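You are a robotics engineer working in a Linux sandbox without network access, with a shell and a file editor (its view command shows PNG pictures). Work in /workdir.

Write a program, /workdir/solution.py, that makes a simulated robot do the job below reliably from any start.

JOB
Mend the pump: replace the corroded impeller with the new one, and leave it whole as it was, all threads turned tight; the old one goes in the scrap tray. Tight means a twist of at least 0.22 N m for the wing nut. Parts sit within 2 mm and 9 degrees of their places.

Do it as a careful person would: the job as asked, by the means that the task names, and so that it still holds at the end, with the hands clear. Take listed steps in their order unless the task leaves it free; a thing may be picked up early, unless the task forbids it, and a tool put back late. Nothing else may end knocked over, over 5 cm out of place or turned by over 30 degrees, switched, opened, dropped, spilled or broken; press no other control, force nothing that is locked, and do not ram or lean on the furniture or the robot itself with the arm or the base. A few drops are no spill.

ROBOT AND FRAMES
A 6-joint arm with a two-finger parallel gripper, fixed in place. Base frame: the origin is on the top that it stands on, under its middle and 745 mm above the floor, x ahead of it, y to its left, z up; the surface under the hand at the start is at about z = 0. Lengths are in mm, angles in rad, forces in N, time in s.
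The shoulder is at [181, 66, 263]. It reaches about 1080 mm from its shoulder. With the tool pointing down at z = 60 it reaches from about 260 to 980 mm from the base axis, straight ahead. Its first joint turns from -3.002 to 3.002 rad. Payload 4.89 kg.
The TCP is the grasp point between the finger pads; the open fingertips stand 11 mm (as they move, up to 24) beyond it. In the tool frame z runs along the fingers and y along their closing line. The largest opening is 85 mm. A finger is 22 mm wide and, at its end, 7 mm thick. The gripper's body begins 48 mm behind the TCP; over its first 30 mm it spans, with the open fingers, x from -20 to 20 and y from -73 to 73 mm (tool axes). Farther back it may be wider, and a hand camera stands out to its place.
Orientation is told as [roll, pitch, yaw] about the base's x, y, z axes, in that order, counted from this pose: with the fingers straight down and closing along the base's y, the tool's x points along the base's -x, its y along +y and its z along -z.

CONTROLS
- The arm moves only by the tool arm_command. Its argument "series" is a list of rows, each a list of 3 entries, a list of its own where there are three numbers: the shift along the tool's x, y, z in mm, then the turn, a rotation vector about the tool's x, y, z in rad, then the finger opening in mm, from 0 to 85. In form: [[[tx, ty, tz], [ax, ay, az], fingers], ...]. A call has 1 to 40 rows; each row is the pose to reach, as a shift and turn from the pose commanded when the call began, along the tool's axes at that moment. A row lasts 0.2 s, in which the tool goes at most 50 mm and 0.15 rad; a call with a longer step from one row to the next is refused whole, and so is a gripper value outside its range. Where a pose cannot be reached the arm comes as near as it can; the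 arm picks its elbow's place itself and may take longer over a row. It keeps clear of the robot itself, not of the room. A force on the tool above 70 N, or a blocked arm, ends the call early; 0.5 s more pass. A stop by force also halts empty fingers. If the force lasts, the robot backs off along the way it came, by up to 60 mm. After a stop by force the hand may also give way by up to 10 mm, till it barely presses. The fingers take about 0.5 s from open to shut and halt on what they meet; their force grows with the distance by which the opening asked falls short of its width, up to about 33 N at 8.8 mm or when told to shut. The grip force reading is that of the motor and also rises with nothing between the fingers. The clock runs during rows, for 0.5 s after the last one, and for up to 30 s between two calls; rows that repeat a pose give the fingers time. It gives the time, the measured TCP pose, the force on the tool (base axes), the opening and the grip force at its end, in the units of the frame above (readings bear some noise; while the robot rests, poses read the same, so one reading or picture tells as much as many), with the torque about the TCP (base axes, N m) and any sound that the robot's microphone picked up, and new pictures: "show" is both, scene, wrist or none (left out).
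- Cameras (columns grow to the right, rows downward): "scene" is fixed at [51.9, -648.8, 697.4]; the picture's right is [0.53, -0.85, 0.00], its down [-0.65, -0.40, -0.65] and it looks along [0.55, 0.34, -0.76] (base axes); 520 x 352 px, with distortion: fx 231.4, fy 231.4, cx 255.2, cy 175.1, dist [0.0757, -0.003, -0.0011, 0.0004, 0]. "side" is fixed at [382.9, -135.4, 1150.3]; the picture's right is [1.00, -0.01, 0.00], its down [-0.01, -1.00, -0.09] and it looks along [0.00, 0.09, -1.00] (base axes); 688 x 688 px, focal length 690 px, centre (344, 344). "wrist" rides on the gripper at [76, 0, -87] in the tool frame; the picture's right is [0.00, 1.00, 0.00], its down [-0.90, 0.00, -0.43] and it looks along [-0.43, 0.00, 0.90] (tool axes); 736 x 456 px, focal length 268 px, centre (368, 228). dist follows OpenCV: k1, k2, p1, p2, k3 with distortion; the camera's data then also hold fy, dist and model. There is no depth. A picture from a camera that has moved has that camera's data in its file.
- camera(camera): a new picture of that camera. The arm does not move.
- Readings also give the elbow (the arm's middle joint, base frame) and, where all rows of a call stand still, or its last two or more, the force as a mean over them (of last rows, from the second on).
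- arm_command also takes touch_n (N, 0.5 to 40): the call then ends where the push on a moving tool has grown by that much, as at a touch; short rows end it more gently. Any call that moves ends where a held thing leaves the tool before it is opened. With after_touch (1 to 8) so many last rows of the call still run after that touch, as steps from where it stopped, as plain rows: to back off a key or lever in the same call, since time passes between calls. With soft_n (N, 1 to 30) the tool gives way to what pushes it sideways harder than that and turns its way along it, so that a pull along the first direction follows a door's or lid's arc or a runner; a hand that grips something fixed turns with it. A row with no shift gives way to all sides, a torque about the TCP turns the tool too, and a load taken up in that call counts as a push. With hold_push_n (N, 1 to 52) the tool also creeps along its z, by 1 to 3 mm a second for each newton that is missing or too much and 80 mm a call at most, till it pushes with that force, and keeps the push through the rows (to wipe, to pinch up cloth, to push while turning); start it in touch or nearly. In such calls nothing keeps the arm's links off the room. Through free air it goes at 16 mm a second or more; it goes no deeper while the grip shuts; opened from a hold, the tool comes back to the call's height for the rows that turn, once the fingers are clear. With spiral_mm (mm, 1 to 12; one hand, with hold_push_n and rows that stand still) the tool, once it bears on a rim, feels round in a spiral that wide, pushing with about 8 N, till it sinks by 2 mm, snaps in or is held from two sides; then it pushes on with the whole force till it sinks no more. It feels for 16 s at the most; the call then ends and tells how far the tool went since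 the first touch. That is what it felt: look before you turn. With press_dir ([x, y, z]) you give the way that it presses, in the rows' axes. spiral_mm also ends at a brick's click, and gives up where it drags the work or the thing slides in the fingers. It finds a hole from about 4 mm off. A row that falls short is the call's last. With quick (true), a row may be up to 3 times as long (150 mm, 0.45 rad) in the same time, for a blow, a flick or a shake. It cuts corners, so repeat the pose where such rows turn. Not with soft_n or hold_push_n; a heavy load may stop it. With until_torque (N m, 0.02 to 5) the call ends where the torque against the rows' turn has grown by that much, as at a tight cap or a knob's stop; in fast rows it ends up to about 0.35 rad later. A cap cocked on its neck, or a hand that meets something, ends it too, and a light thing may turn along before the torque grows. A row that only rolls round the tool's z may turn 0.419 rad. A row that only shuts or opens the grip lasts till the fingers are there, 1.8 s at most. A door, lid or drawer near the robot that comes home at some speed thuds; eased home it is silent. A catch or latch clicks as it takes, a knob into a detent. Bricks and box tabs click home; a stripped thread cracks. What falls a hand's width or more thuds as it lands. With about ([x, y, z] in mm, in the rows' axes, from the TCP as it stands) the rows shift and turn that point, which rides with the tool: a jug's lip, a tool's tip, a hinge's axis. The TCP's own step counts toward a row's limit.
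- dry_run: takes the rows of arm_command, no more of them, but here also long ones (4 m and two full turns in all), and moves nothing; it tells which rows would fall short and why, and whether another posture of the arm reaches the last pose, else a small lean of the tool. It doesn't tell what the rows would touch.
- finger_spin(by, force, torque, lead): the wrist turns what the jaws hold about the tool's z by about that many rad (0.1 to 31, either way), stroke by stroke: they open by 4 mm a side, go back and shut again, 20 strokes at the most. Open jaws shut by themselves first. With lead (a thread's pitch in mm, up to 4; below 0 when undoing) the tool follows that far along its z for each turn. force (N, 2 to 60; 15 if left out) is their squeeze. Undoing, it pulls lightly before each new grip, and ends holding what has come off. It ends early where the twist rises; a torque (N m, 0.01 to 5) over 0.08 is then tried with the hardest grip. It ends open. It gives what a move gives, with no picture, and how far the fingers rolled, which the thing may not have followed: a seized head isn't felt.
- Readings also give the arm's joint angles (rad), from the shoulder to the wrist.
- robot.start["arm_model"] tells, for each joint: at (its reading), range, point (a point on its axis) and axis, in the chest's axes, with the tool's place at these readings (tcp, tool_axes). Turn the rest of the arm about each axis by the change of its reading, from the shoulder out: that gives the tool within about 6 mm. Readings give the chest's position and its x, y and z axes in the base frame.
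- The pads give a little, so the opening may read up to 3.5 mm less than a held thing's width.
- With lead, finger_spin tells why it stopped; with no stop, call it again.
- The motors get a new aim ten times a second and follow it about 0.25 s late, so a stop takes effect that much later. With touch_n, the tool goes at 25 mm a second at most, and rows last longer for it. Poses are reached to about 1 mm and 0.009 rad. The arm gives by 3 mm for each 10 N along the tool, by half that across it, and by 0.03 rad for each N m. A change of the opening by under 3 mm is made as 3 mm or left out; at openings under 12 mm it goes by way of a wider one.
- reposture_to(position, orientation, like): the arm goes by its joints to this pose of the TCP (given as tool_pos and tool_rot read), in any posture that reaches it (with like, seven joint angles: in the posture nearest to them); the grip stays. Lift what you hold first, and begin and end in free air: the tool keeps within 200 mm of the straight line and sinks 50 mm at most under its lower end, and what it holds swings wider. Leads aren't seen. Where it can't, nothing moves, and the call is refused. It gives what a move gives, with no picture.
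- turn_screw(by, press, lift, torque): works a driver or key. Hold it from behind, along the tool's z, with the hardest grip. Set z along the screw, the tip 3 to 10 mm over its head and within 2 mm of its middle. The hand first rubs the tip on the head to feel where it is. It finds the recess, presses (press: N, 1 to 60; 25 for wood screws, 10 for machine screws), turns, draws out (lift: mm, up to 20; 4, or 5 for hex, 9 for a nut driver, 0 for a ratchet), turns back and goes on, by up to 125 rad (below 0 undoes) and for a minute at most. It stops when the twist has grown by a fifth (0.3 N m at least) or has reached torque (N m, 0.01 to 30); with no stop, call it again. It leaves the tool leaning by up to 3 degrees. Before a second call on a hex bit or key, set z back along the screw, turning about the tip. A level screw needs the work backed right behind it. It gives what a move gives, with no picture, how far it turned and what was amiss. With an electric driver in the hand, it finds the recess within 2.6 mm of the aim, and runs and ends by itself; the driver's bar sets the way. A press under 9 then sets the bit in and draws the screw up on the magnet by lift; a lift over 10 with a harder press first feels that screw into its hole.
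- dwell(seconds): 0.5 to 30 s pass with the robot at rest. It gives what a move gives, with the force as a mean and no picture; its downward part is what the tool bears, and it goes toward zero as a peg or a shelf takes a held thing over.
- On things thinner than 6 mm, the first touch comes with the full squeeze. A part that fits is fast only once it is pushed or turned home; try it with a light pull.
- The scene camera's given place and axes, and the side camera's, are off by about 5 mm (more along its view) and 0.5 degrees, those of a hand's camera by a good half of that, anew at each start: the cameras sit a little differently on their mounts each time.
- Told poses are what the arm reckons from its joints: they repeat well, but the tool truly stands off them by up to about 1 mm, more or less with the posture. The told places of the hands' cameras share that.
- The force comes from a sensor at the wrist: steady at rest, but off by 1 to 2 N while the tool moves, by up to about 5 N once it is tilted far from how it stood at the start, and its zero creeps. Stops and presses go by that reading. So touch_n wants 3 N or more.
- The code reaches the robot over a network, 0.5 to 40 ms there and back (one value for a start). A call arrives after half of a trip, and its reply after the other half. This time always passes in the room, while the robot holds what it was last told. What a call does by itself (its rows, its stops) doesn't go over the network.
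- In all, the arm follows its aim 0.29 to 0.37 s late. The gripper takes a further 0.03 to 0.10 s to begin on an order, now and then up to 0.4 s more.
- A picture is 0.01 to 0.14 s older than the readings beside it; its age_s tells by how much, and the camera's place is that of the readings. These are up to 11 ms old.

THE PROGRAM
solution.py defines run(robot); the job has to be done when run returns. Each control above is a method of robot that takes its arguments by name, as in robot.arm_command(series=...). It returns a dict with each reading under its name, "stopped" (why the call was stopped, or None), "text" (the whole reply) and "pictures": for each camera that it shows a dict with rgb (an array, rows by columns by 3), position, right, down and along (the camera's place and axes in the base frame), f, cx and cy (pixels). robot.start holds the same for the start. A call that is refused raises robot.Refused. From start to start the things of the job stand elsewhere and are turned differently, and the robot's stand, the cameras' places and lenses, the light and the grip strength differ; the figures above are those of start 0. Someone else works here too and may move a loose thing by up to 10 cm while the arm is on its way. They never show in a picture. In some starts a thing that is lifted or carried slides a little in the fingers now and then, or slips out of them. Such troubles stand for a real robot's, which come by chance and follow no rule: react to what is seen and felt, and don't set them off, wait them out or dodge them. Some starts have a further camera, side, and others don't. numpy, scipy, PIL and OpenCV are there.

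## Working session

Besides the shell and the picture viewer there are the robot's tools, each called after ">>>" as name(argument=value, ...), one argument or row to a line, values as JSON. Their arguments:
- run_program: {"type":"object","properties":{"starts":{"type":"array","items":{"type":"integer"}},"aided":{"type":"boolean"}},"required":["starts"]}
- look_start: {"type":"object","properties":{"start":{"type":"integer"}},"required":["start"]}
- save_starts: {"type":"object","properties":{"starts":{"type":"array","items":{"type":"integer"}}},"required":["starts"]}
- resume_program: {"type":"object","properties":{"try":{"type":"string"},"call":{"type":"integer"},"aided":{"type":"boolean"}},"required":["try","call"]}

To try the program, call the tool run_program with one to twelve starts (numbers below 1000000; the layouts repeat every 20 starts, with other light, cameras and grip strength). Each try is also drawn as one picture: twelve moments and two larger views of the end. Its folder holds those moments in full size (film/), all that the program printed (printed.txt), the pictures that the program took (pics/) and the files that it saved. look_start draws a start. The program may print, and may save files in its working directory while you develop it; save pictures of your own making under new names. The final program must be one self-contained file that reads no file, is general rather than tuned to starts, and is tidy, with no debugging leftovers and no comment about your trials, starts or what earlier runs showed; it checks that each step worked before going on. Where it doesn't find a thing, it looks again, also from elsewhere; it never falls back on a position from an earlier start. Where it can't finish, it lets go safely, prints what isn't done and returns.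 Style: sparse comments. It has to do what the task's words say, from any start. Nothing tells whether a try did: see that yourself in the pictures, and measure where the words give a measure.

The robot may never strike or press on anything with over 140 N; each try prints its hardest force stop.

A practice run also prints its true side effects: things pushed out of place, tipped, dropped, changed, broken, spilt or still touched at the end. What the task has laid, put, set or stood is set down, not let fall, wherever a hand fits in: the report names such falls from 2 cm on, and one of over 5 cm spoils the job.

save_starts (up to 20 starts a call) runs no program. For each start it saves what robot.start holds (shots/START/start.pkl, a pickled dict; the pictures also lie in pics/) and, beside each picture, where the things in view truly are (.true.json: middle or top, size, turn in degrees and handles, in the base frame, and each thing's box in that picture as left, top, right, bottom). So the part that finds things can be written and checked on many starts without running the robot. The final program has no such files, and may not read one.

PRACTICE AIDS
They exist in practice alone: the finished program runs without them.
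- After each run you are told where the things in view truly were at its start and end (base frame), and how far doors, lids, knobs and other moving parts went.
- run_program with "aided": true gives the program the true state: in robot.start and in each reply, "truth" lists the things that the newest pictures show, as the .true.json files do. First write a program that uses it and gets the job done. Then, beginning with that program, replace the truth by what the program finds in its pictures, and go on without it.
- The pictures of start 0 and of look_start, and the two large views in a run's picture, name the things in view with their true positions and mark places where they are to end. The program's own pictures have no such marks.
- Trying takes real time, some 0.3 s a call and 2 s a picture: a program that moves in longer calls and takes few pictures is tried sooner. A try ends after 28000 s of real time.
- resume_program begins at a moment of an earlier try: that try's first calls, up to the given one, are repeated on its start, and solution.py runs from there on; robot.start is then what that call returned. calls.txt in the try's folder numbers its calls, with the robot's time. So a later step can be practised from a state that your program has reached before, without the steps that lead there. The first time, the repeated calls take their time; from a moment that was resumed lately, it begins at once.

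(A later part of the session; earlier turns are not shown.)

>>> run_program(
  starts=[2,3,5,6,8,9,10,12,15,16,17,18],
  aided=true,
)

```text
start 2: the program ran to its end; ended at 978 s after 383 calls; force stops 0; side effects: none; picture: runs/030_start2/film.png
truly, at the start (base frame, mm): new impeller middle [618.0, -286.0, 13.0], turned 178.0 degrees; pump cover middle [351.0, -356.0, 176.0], turned -45.0 degrees; wing nut middle [314.0, -297.0, 171.0], turned -45.0 degrees; wing nut middle [410.0, -393.0, 171.0], turned -45.0 degrees; corroded impeller middle [362.0, -345.0, 165.0], turned -45.0 degrees; scrap tray inside top [665.0, -502.0, 4.0], turned -45.0 degrees
truly, at the end (base frame, mm): new impeller middle [618.0, -286.0, 13.0], turned 178.0 degrees; pump cover middle [351.0, -356.0, 176.0], turned -45.0 degrees; wing nut middle [314.0, -297.0, 171.0], turned -45.0 degrees; wing nut middle [441.0, -574.0, 11.0], turned -68.0 degrees; corroded impeller middle [362.0, -345.0, 165.0], turned -45.0 degrees; scrap tray inside top [665.0, -502.0, 4.0], turned -45.0 degrees; scrap tray middle [665.0, -502.0, 14.0], turned -45.0 degrees
353 Trying again: the first wing nut slipped out
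357 Trying again: the way was blocked
739 Trying again: the first wing nut wasn't where it had been seen
891 Trying again: the first wing nut slipped out
952 END nut 7

start 3: the program ran to its end; ended at 1047 s after 1453 calls; force stops 0; side effects: pressed on wall patio with the arm or base; picture: runs/030_start3/film.png
truly, at the start (base frame, mm): new impeller middle [410.0, -390.0, 13.0], turned -150.0 degrees; pump cover middle [245.0, -320.0, 176.0], turned -45.0 degrees; wing nut middle [208.0, -262.0, 171.0], turned -45.0 degrees; wing nut middle [304.0, -358.0, 171.0], turned -45.0 degrees; corroded impeller middle [256.0, -310.0, 165.0], turned -45.0 degrees; scrap tray inside top [559.0, -467.0, 4.0], turned -45.0 degrees; pump leaflet middle [280.0, 164.0, 133.0], turned -39.0 degrees
truly, at the end (base frame, mm): new impeller middle [410.0, -390.0, 13.0], turned -150.0 degrees; pump cover middle [245.0, -320.0, 176.0], turned -45.0 degrees; wing nut middle [157.0, 47.0, 7.0], turned -58.0 degrees; wing nut middle [304.0, -358.0, 171.0], turned -45.0 degrees; corroded impeller middle [256.0, -310.0, 165.0], turned -45.0 degrees; scrap tray inside top [559.0, -467.0, 4.0], turned -45.0 degrees; pump leaflet middle [281.0, 170.0, 133.0], turned -38.0 degrees
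575 Trying again: the second wing nut wasn't where it had been seen
722 Trying again: the way was blocked
725 Trying again: the way was blocked
727 Trying again: the way was blocked
879 Trying again: the way was blocked
882 Trying again: the way was blocked
884 Trying again: the way was blocked
1041 Trying again: the way was blocked
1041 FAIL nut 2 the way was blocked
1041 END nut 2

start 5: the program ran to its end; ended at 887 s after 292 calls; force stops 0; side effects: none; picture: runs/030_start5/film.png
truly, at the start (base frame, mm): new impeller middle [675.0, -307.0, 13.0], turned -150.0 degrees; pump cover middle [422.0, -356.0, 176.0], turned -45.0 degrees; wing nut middle [385.0, -297.0, 171.0], turned -45.0 degrees; wing nut middle [481.0, -393.0, 171.0], turned -45.0 degrees; corroded impeller middle [433.0, -345.0, 165.0], turned -45.0 degrees; scrap tray inside top [643.0, -502.0, 4.0], turned 25.0 degrees
truly, at the end (base frame, mm): new impeller middle [675.0, -307.0, 13.0], turned -150.0 degrees; pump cover middle [422.0, -356.0, 176.0], turned -45.0 degrees; wing nut middle [412.0, -381.0, 177.0], turned 123.0 degrees; wing nut middle [481.0, -393.0, 171.0], turned -45.0 degrees; corroded impeller middle [433.0, -345.0, 165.0], turned -45.0 degrees; scrap tray inside top [643.0, -502.0, 4.0], turned 25.0 degrees; scrap tray middle [643.0, -502.0, 14.0], turned 25.0 degrees
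278 Trying again: the second wing nut wasn't where it had been seen
365 Trying again: the second wing nut slipped out
574 Trying again: the second wing nut lies out of reach
615 Trying again: the second wing nut lies out of reach
655 Trying again: the second wing nut lies out of reach
696 Trying again: the second wing nut lies out of reach
738 Trying again: the second wing nut lies out of reach
782 Trying again: the second wing nut lies out of reach
824 Trying again: the second wing nut lies out of reach
868 Trying again: the second wing nut lies out of reach
868 FAIL nut 3 the second wing nut lies out of reach
868 END nut 3

start 6: the program ran to its end; ended at 636 s after 214 calls; force stops 0; side effects: none; picture: runs/030_start6/film.png
truly, at the start (base frame, mm): new impeller middle [463.0, -218.0, 13.0], turned -132.0 degrees; pump cover middle [281.0, -214.0, 176.0], turned -45.0 degrees; wing nut middle [243.0, -156.0, 171.0], turned -45.0 degrees; wing nut middle [339.0, -252.0, 171.0], turned -45.0 degrees; corroded impeller middle [291.0, -204.0, 165.0], turned -45.0 degrees; scrap tray inside top [537.0, -354.0, 4.0], turned 106.0 degrees
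truly, at the end (base frame, mm): new impeller middle [463.0, -218.0, 13.0], turned -132.0 degrees; pump cover middle [281.0, -214.0, 176.0], turned -45.0 degrees; wing nut middle [243.0, -156.0, 171.0], turned -45.0 degrees; wing nut middle [362.0, -245.0, 29.0], turned 76.0 degrees; corroded impeller middle [291.0, -204.0, 165.0], turned -45.0 degrees; scrap tray inside top [537.0, -354.0, 4.0], turned 106.0 degrees; scrap tray middle [537.0, -354.0, 14.0], turned 106.0 degrees
247 Trying again: the first wing nut slipped out
390 Trying again: the first wing nut lies out of reach
422 Trying again: the first wing nut lies out of reach
454 Trying again: the first wing nut lies out of reach
487 Trying again: the first wing nut lies out of reach
520 Trying again: the first wing nut lies out of reach
552 Trying again: the first wing nut lies out of reach
584 Trying again: the first wing nut lies out of reach
616 Trying again: the first wing nut lies out of reach
616 FAIL nut 2 the first wing nut lies out of reach
616 END nut 2

start 8: the program ran to its end; ended at 1042 s after 375 calls; force stops 0; side effects: none; picture: runs/030_start8/film.png
truly, at the start (base frame, mm): new impeller middle [353.0, -374.0, 13.0], turned -135.0 degrees; pump cover middle [245.0, -250.0, 176.0], turned -45.0 degrees; wing nut middle [208.0, -191.0, 171.0], turned -45.0 degrees; wing nut middle [304.0, -287.0, 171.0], turned -45.0 degrees; corroded impeller middle [256.0, -239.0, 165.0], turned -45.0 degrees; scrap tray inside top [559.0, -396.0, 4.0], turned -45.0 degrees
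truly, at the end (base frame, mm): new impeller middle [353.0, -374.0, 13.0], turned -135.0 degrees; pump cover middle [245.0, -250.0, 176.0], turned -45.0 degrees; wing nut middle [483.0, -159.0, 11.0], turned -38.0 degrees; wing nut middle [304.0, -287.0, 171.0], turned -45.0 degrees; corroded impeller middle [256.0, -239.0, 165.0], turned -45.0 degrees; scrap tray inside top [559.0, -396.0, 4.0], turned -45.0 degrees; scrap tray middle [559.0, -396.0, 14.0], turned -45.0 degrees
466 Trying again: the second wing nut wasn't where it had been seen
566 Trying again: the second wing nut slipped out
626 Trying again: the second wing nut wasn't where it had been seen
1017 END nut 7

start 9: the program ran to its end; ended at 1031 s after 564 calls; force stops 0; side effects: none; picture: runs/030_start9/film.png
truly, at the start (base frame, mm): new impeller middle [481.0, -398.0, 13.0], turned 55.0 degrees; pump cover middle [316.0, -320.0, 176.0], turned -45.0 degrees; wing nut middle [279.0, -262.0, 171.0], turned -45.0 degrees; wing nut middle [375.0, -358.0, 171.0], turned -45.0 degrees; corroded impeller middle [327.0, -310.0, 165.0], turned -45.0 degrees; scrap tray inside top [629.0, -467.0, 4.0], turned -45.0 degrees; scrap tray middle [629.0, -467.0, 14.0], turned -45.0 degrees
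truly, at the end (base frame, mm): new impeller middle [481.0, -398.0, 13.0], turned 55.0 degrees; pump cover middle [316.0, -320.0, 176.0], turned -45.0 degrees; wing nut middle [519.0, -167.0, 11.0], turned -36.0 degrees; wing nut middle [375.0, -358.0, 171.0], turned -45.0 degrees; corroded impeller middle [327.0, -310.0, 165.0], turned -45.0 degrees; scrap tray inside top [629.0, -467.0, 4.0], turned -45.0 degrees; pump leaflet middle [350.0, 161.0, 133.0], turned -54.0 degrees
254 Trying again: the way was blocked
274 Trying again: the second wing nut wasn't where it had been seen
338 Trying again: the second wing nut slipped out
509 Trying again: the second wing nut wasn't where it had been seen
579 Trying again: the second wing nut wasn't where it had been seen
648 Trying again: the second wing nut wasn't where it had been seen
703 Trying again: the second wing nut wasn't where it had been seen
776 Trying again: something is in the way of the second wing nut
1007 END nut 4

start 10: the program ran to its end; ended at 1200 s after 528 calls; force stops 0; side effects: none; picture: runs/030_start10/film.png
truly, at the start (base frame, mm): new impeller middle [408.0, -413.0, 13.0], turned -56.0 degrees; pump cover middle [281.0, -285.0, 176.0], turned -45.0 degrees; wing nut middle [243.0, -226.0, 171.0], turned -45.0 degrees; wing nut middle [339.0, -322.0, 171.0], turned -45.0 degrees; corroded impeller middle [291.0, -274.0, 165.0], turned -45.0 degrees; scrap tray inside top [566.0, -359.0, 4.0], turned 90.0 degrees
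truly, at the end (base frame, mm): new impeller middle [406.0, -412.0, 13.0], turned -57.0 degrees; pump cover middle [281.0, -285.0, 176.0], turned -45.0 degrees; wing nut middle [243.0, -226.0, 171.0], turned -45.0 degrees; wing nut middle [435.0, -558.0, 11.0], turned -68.0 degrees; corroded impeller middle [291.0, -274.0, 165.0], turned -45.0 degrees; scrap tray inside top [566.0, -359.0, 4.0], turned 90.0 degrees; scrap tray middle [566.0, -359.0, 14.0], turned 90.0 degrees
894 Trying again: the first wing nut wasn't where it had been seen
995 Trying again: the first wing nut slipped out
1081 Trying again: the first wing nut wasn't where it had been seen
1176 END nut 9

start 12: the program ran to its end; ended at 1060 s after 454 calls; force stops 0; side effects: none; picture: runs/030_start12/film.png
truly, at the start (base frame, mm): new impeller middle [450.0, -135.0, 13.0], turned -66.0 degrees; pump cover middle [281.0, -144.0, 176.0], turned -45.0 degrees; wing nut middle [243.0, -85.0, 171.0], turned -45.0 degrees; wing nut middle [339.0, -181.0, 171.0], turned -45.0 degrees; corroded impeller middle [291.0, -133.0, 165.0], turned -45.0 degrees; scrap tray inside top [542.0, -285.0, 4.0], turned 168.0 degrees
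truly, at the end (base frame, mm): new impeller middle [450.0, -135.0, 13.0], turned -66.0 degrees; pump cover middle [281.0, -144.0, 176.0], turned -45.0 degrees; wing nut middle [243.0, -85.0, 171.0], turned -45.0 degrees; wing nut middle [360.0, -366.0, 11.0], turned 113.0 degrees; corroded impeller middle [291.0, -133.0, 165.0], turned -45.0 degrees; scrap tray inside top [542.0, -285.0, 4.0], turned 168.0 degrees; scrap tray middle [542.0, -285.0, 14.0], turned 168.0 degrees
533 Trying again: the first wing nut wasn't where it had been seen
608 Trying again: the first wing nut slipped out
753 Trying again: the first wing nut slipped out
1034 END nut 7

start 15: the program ran to its end; ended at 606 s after 170 calls; force stops 0; side effects: none; picture: runs/030_start15/film.png
truly, at the start (base frame, mm): new impeller middle [126.0, -619.0, 13.0], turned -114.0 degrees; pump cover middle [197.0, -500.0, 176.0], turned -90.0 degrees; wing nut middle [212.0, -432.0, 171.0], turned -90.0 degrees; wing nut middle [212.0, -568.0, 171.0], turned -90.0 degrees; corroded impeller middle [212.0, -500.0, 165.0], turned -90.0 degrees; scrap tray inside top [274.0, -667.0, 4.0], turned 7.0 degrees
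truly, at the end (base frame, mm): new impeller middle [126.0, -619.0, 13.0], turned -114.0 degrees; pump cover middle [197.0, -500.0, 176.0], turned -90.0 degrees; wing nut middle [212.0, -432.0, 171.0], turned -90.0 degrees; wing nut middle [298.0, -581.0, 11.0], turned -137.0 degrees; corroded impeller middle [212.0, -500.0, 165.0], turned -90.0 degrees; scrap tray inside top [274.0, -667.0, 4.0], turned 7.0 degrees; scrap tray middle [274.0, -667.0, 14.0], turned 7.0 degrees
253 Trying again: the first wing nut lies out of reach
300 Trying again: the first wing nut lies out of reach
348 Trying again: the first wing nut lies out of reach
393 Trying again: the first wing nut lies out of reach
440 Trying again: the first wing nut lies out of reach
487 Trying again: the first wing nut lies out of reach
534 Trying again: the first wing nut lies out of reach
579 Trying again: the first wing nut lies out of reach
579 FAIL nut 1 the first wing nut lies out of reach
579 END nut 1

start 16: the program ran to its end; ended at 1007 s after 387 calls; force stops 0; side effects: none; picture: runs/030_start16/film.png
truly, at the start (base frame, mm): new impeller middle [166.0, -649.0, 13.0], turned -151.0 degrees; pump cover middle [147.0, -450.0, 176.0], turned -90.0 degrees; wing nut middle [162.0, -382.0, 171.0], turned -90.0 degrees; wing nut middle [162.0, -518.0, 171.0], turned -90.0 degrees; corroded impeller middle [162.0, -450.0, 165.0], turned -90.0 degrees; scrap tray inside top [265.0, -775.0, 4.0], turned -90.0 degrees
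truly, at the end (base frame, mm): new impeller middle [165.0, -649.0, 13.0], turned -151.0 degrees; pump cover middle [147.0, -450.0, 176.0], turned -90.0 degrees; wing nut middle [162.0, -382.0, 171.0], turned -90.0 degrees; wing nut middle [349.0, -599.0, 11.0], turned 104.0 degrees; corroded impeller middle [162.0, -450.0, 165.0], turned -90.0 degrees; scrap tray inside top [265.0, -775.0, 4.0], turned -90.0 degrees; scrap tray middle [265.0, -775.0, 14.0], turned -90.0 degrees
596 Trying again: the first wing nut wasn't where it had been seen
661 Trying again: the first wing nut wasn't where it had been seen
983 END nut 7

start 17: the program ran to its end; ended at 1290 s after 480 calls; force stops 0; side effects: none; picture: runs/030_start17/film.png
truly, at the start (base frame, mm): new impeller middle [553.0, -243.0, 13.0], turned 91.0 degrees; pump cover middle [281.0, -285.0, 176.0], turned -45.0 degrees; wing nut middle [243.0, -226.0, 171.0], turned -45.0 degrees; wing nut middle [339.0, -322.0, 171.0], turned -45.0 degrees; corroded impeller middle [291.0, -274.0, 165.0], turned -45.0 degrees; scrap tray inside top [594.0, -431.0, 4.0], turned -45.0 degrees
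truly, at the end (base frame, mm): new impeller middle [553.0, -243.0, 13.0], turned 91.0 degrees; pump cover middle [281.0, -285.0, 176.0], turned -45.0 degrees; wing nut middle [243.0, -226.0, 171.0], turned -45.0 degrees; wing nut middle [405.0, -321.0, 6.0], turned 45.0 degrees; corroded impeller middle [291.0, -274.0, 165.0], turned -45.0 degrees; scrap tray inside top [594.0, -431.0, 4.0], turned -45.0 degrees; scrap tray middle [594.0, -431.0, 14.0], turned -45.0 degrees
258 Trying again: the first wing nut slipped out
811 Trying again: the first wing nut slipped out
987 Trying again: the first wing nut wasn't where it had been seen
1021 Trying again: the first wing nut lies out of reach
1062 Trying again: the first wing nut lies out of reach
1101 Trying again: the first wing nut lies out of reach
1143 Trying again: the first wing nut lies out of reach
1186 Trying again: the first wing nut lies out of reach
1228 Trying again: the first wing nut lies out of reach
1267 Trying again: the first wing nut lies out of reach
1267 FAIL nut 7 the first wing nut lies out of reach
1267 END nut 7

start 18: the program ran to its end; ended at 834 s after 577 calls; force stops 0; side effects: none; picture: runs/030_start18/film.png
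truly, at the start (base frame, mm): new impeller middle [495.0, -326.0, 13.0], turned -173.0 degrees; pump cover middle [351.0, -214.0, 176.0], turned -45.0 degrees; wing nut middle [314.0, -156.0, 171.0], turned -45.0 degrees; wing nut middle [410.0, -252.0, 171.0], turned -45.0 degrees; corroded impeller middle [362.0, -204.0, 165.0], turned -45.0 degrees; scrap tray inside top [665.0, -361.0, 4.0], turned -45.0 degrees
truly, at the end (base frame, mm): new impeller middle [495.0, -326.0, 13.0], turned -173.0 degrees; pump cover middle [351.0, -214.0, 176.0], turned -45.0 degrees; wing nut middle [241.0, -47.0, 11.0], turned -31.0 degrees; wing nut middle [410.0, -252.0, 171.0], turned -45.0 degrees; corroded impeller middle [362.0, -204.0, 165.0], turned -45.0 degrees; scrap tray inside top [665.0, -361.0, 4.0], turned -45.0 degrees; pump leaflet middle [446.0, 191.0, 133.0], turned -32.0 degrees
821 FAIL nut 1 the second wing nut wasn't found
821 END nut 1
```

```bash
cd /workdir; ls; wc -l dev/*.py; cat build.sh; cat dev/conf.py
```

```text
build.sh
dev
dev_bak1
dev_bak2
lg.sh
mont.py
pics
runs
shots
sm.py
solution.py
start0
v
   251 dev/arm.py
    59 dev/base.py
   153 dev/collect.py
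   195 dev/collect2.py
     1 dev/conf.py
    83 dev/debug.py
    26 dev/e1.py
    30 dev/e2.py
    54 dev/e3.py
    31 dev/e4.py
    21 dev/e5.py
    18 dev/e6.py
    21 dev/e7.py
    11 dev/e8.py
     8 dev/ed.py
   582 dev/job.py
    55 dev/loop.py
    32 dev/off.py
   376 dev/parts.py
   281 dev/plan.py
    24 dev/sab.py
   254 dev/see.py
    10 dev/t1.py
     7 dev/t10.py
    45 dev/t11.py
    15 dev/t12.py
    54 dev/t13.py
    34 dev/t2.py
    21 dev/t3.py
    10 dev/t4.py
    10 dev/t5.py
    10 dev/t6.py
    23 dev/t7.py
     6 dev/t8.py
    61 dev/t9.py
    22 dev/vis.py
  2894 total
#!/bin/sh
cd /workdir/dev && cat arm.py see.py parts.py plan.py job.py "$@" > ../solution.py && python3 -c "import ast;ast.parse(open('/workdir/solution.py').read())" && wc -l ../solution.py
KINDS=['nut'];HIGH=.5;UNTIL=950
```

```bash
cd /workdir; cat dev/arm.py
```

```text
import collections
import functools
import itertools
import math

import cv2
import numpy as np
from scipy import ndimage, optimize
from scipy.spatial.transform import Rotation

PI = math.pi
UP = np.array([0.0, 0.0, 1.0])
DOWN = np.diag([-1.0, 1.0, -1.0])
EYE = np.array([76.0, 0.0, -87.0])


class Missed(Exception):
    """Something went wrong that another attempt may mend."""


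class Trouble(Exception):
    """The job can't be finished."""


def turn(vector):
    return cv2.Rodrigues(np.array(vector, float))[0]


def rz(angle):
    return turn([0, 0, angle])


def heading(angle):
    return np.array([math.cos(angle), math.sin(angle), 0.0])


def bearing(v):
    return math.atan2(v[1], v[0])


def wrap(angle, period=2 * PI):
    return (angle + period / 2) % period - period / 2


def at(point, z):
    return np.array([point[0], point[1], z], float)


def apart(a, b):
    return math.hypot(a[0] - b[0], a[1] - b[1])


def attitude(yaw, lean):
    return turn(lean) @ rz(yaw) @ DOWN


def fingertip(opening):
    """How far the fingertips stand beyond the TCP."""
    return 24 - 57.15 * (0.995 - math.sqrt(1 - (opening / 114.3 - 0.105) ** 2))


FINGER_BOXES = 9


def hand_boxes(opening):
    """The hand as boxes in the tool frame: first what its camera sees, then the rest."""
    w, tip = opening / 2, fingertip(opening)
    finger = [((-11, w, tip - 20), (11, w + 8, tip)), ((-11, w, tip - 40), (11, w + 13, tip - 20)),
              ((-20, w, tip - 62), (20, w + 32, tip - 33)), ((-20, 0, -90), (20, 62 + w / 4, tip - 50))]
    other = [((lo[0], -hi[1], lo[2]), (hi[0], -lo[1], hi[2])) for lo, hi in finger]
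    return np.array(finger + other + [((-36, -36, -80), (36, 36, -62)), ((-38, -38, -150), (38, 38, -80)),
                                      ((38, -24, -118), (100, 24, -74)), ((-46, -46, -300), (46, 46, -150))])


def box_points(low, high, gap):
    ticks = [np.linspace(a, b, math.ceil((b - a) / gap) + 1) for a, b in zip(low, high)]
    return np.stack(np.meshgrid(*ticks), -1).reshape(-1, 3)


@functools.lru_cache(maxsize=None)
def hand_points(opening):
    return np.vstack([box_points(low, high, 11 if high[2] > -30 else 19) for low, high in hand_boxes(opening)])


class Pose:
    """A TCP position, an unwrapped yaw, a finger opening and a lean off the vertical."""

    def __init__(self, pos, yaw, grip, lean=(0, 0, 0)):
        self.pos, self.yaw, self.grip = np.array(pos, float), float(yaw), float(grip)
        self.lean = np.array(lean, float)
        self.axes = attitude(self.yaw, self.lean)

    def but(self, **changes):
        fields = dict(pos=self.pos, yaw=self.yaw, grip=self.grip, lean=self.lean)
        return Pose(**{**fields, **changes})

    def raised(self, dz):
        return self.but(pos=self.pos + dz * UP)

    def backed(self, distance):
        return self.but(pos=self.pos - distance * self.axes[:, 2])

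    def toward(self, other, t):
        return Pose(self.pos + t * (other.pos - self.pos), self.yaw + t * (other.yaw - self.yaw),
                    other.grip, self.lean + t * (other.lean - self.lean))


class Arm:
    """Moves in absolute poses and keeps track of the pose that was last commanded."""

    ROLL = 2.93

    def __init__(self, robot):
        self.robot, self.last = robot, robot.start
        model = robot.start["arm_model"]
        self.pivot = np.array(model["point"][0]) + robot.start["chest position"]
        joints = np.array(model["point"] + [model["tcp"]]) - model["point"][0]
        ahead, aside, up = (joints @ rz(model["at"][0])).T
        self.offset, self.forearm_offset = aside[-1], aside[4]
        self.upper_arm, self.forearm = np.hypot(np.diff(ahead), np.diff(up))[2:4]
        last_axis = np.array(model["axis"][-1])
        self.hand_length = (joints[-1] - joints[5]) @ last_axis
        self.wrist_length = np.linalg.norm(joints[-1] - joints[5] - self.hand_length * last_axis)
        self.cmd = self.measured(85)
        self.halted = False

    def measured(self, grip):
        joints = self.last["joint angles"]
        axes = Rotation.from_euler("xyz", self.last["tool_rot"]).as_matrix()
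        yaw = math.atan2(axes[1, 0] - axes[0, 1], axes[0, 0] + axes[1, 1])
        yaw = joints[0] - joints[-1] + wrap(yaw - joints[0] + joints[-1])
        lean = Rotation.from_matrix(axes @ rz(-yaw)).as_rotvec()
        return Pose(self.last["tool_pos"], yaw, grip, lean)

    @property
    def now(self):
        return self.measured(self.cmd.grip)

    @property
    def width(self):
        return self.last["width"]

    @property
    def force(self):
        return np.array(self.last.get("mean force", self.last["ft_force"]))

    def neutral(self, pos):
        """The yaw at which the last joint stands in the middle of its range."""
        r = max(apart(pos, self.pivot), 1.01 * abs(self.offset))
        return bearing(pos - self.pivot) - math.asin(self.offset / r)

    def links(self, pose):
        """The middle line of the wrist and the forearm, with the elbow up."""
        axis = pose.axes[:, 2]
        wrist = pose.pos - self.hand_length * axis
        side = heading(self.neutral(wrist) + PI / 2)
        link = np.cross(side, axis)
        knuckle = wrist + self.wrist_length * link / (np.linalg.norm(link) + 1e-9)
        end = knuckle + (self.forearm_offset - self.offset) * side
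        back = self.pivot + self.forearm_offset * side - end
        far = np.linalg.norm(back)
        bend = math.acos(np.clip((far ** 2 + self.forearm ** 2 - self.upper_arm ** 2) / (2 * far * self.forearm), -1, 1))
        elbow = end + turn(bend * side) @ back * self.forearm / far
        return np.vstack([np.linspace(wrist, knuckle, 3), np.linspace(knuckle, end, 4)[1:],
                          np.linspace(end, elbow, 10)[1:]])

    def yaws(self, pos, yaw, period):
        """All equivalents of a yaw that the wrist allows at pos."""
        middle = self.neutral(pos)
        first = middle + wrap(yaw - middle, period)
        return [y for y in first + period * np.arange(-12, 13) if abs(y - middle) < self.ROLL]

    def series(self, poses):
        here = self.cmd
        return [[(here.axes.T @ (p.pos - here.pos)).tolist(),
                 Rotation.from_matrix(here.axes.T @ p.axes).as_rotvec().tolist(), p.grip] for p in poses]

    def rows(self, poses, step):
        rows, a = [], self.cmd
        for b in poses:
            shift, tilt = np.linalg.norm(b.pos - a.pos), np.linalg.norm(b.lean - a.lean)
            only_roll = rows and shift < 1 and tilt < 1e-6
            angle = abs(b.yaw - a.yaw) + tilt
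            n = max(1, math.ceil(shift / step), math.ceil(angle / (0.4 if only_roll else 0.14)))
            rows += [a.toward(b, (i + 1) / n) for i in range(n)]
            a = b
        return rows

    def reaches(self, *poses):
        ways, a = [], self.cmd
        for b in poses:
            n = max(1, math.ceil(abs(b.yaw - a.yaw) / 1.5))
            ways += [a.toward(b, (i + 1) / n) for i in range(n)]
            a = b
        series, before = self.series(ways), np.zeros(3)
        for row in series:
            # Long rows need their turns counted on past half a turn.
            angle = np.linalg.norm(row[1]) + 1e-9
            before = min((np.array(row[1]) * (1 + k * 2 * PI / angle) for k in (0, -1)),
                         key=lambda v: np.linalg.norm(v - before))
            row[1] = before.tolist()
        if len(series) > 40:
            series = [series[round(i)] for i in np.linspace(0, len(series) - 1, 40)]
        try:
            return "would fall short" not in self.robot.dry_run(series=series)
        except self.robot.Refused:
            return False

    def move(self, *poses, step=40, show=None, **options):
        """Runs through the poses; False if a touch, a force or the arm's reach ended it early."""
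        rows = self.rows(poses, step)
        while rows:
            part, rows = rows[:40], rows[40:]
            extra = {"show": show} if show and not rows else {}
            self.last = self.robot.arm_command(series=self.series(part), **extra, **options)
            self.short = any(key.startswith("out of reach") for key in self.last)
            self.halted = bool(self.last["stopped"]) or self.short
            self.cmd = part[-1]
            if self.halted or "hold_push_n" in options:
                self.cmd = self.now
            if self.halted:
                return False
        return True

    def lines(self, goal):
        """Ways to the goal: the straight one, then swings round the first joint. A leaning tool travels upright."""
        here = self.cmd
        far = np.linalg.norm(here.axes - goal.axes) > 0.5 or apart(here.pos, goal.pos) > 60
        a, b = (p.but(lean=(0, 0, 0)) if far and np.linalg.norm(p.lean) > 0.2 else p for p in (here, goal))
        yield [here, a, b, goal]
        r0, r1 = apart(a.pos, self.pivot), apart(b.pos, self.pivot)
        a0, a1 = bearing(a.pos - self.pivot), bearing(b.pos - self.pivot)
        swing = np.clip(a1 - a0, -0.5, 0.5)
        for r, dz in ((r0, 0), (r0, 30), (r0 + 15, 60), (r1, 0), (max(r0, r1) + 80, 0)):
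            yield [here, a] + [a.toward(b, t / 2).but(pos=at(self.pivot + r * heading(a0 + t * swing), a.pos[2] + dz))
                               for t in (0, 0.5, 1)] + [b, goal]

    def trim(self):
        """In free air: draws the record of the commanded pose toward the measured one."""
        now = self.now
        parted = np.linalg.norm(now.pos - self.cmd.pos) > 1.5 or np.abs(now.axes - self.cmd.axes).max() > 0.012
        self.cmd = now if parted else self.cmd.toward(now, 0.4)

    def settle(self, pose):
        self.trim()
        self.move(pose, pose)

    def grip(self, opening, show=None):
        pose = self.cmd.but(grip=opening)
        self.move(pose, pose, pose, show=show)
        return self.width
```

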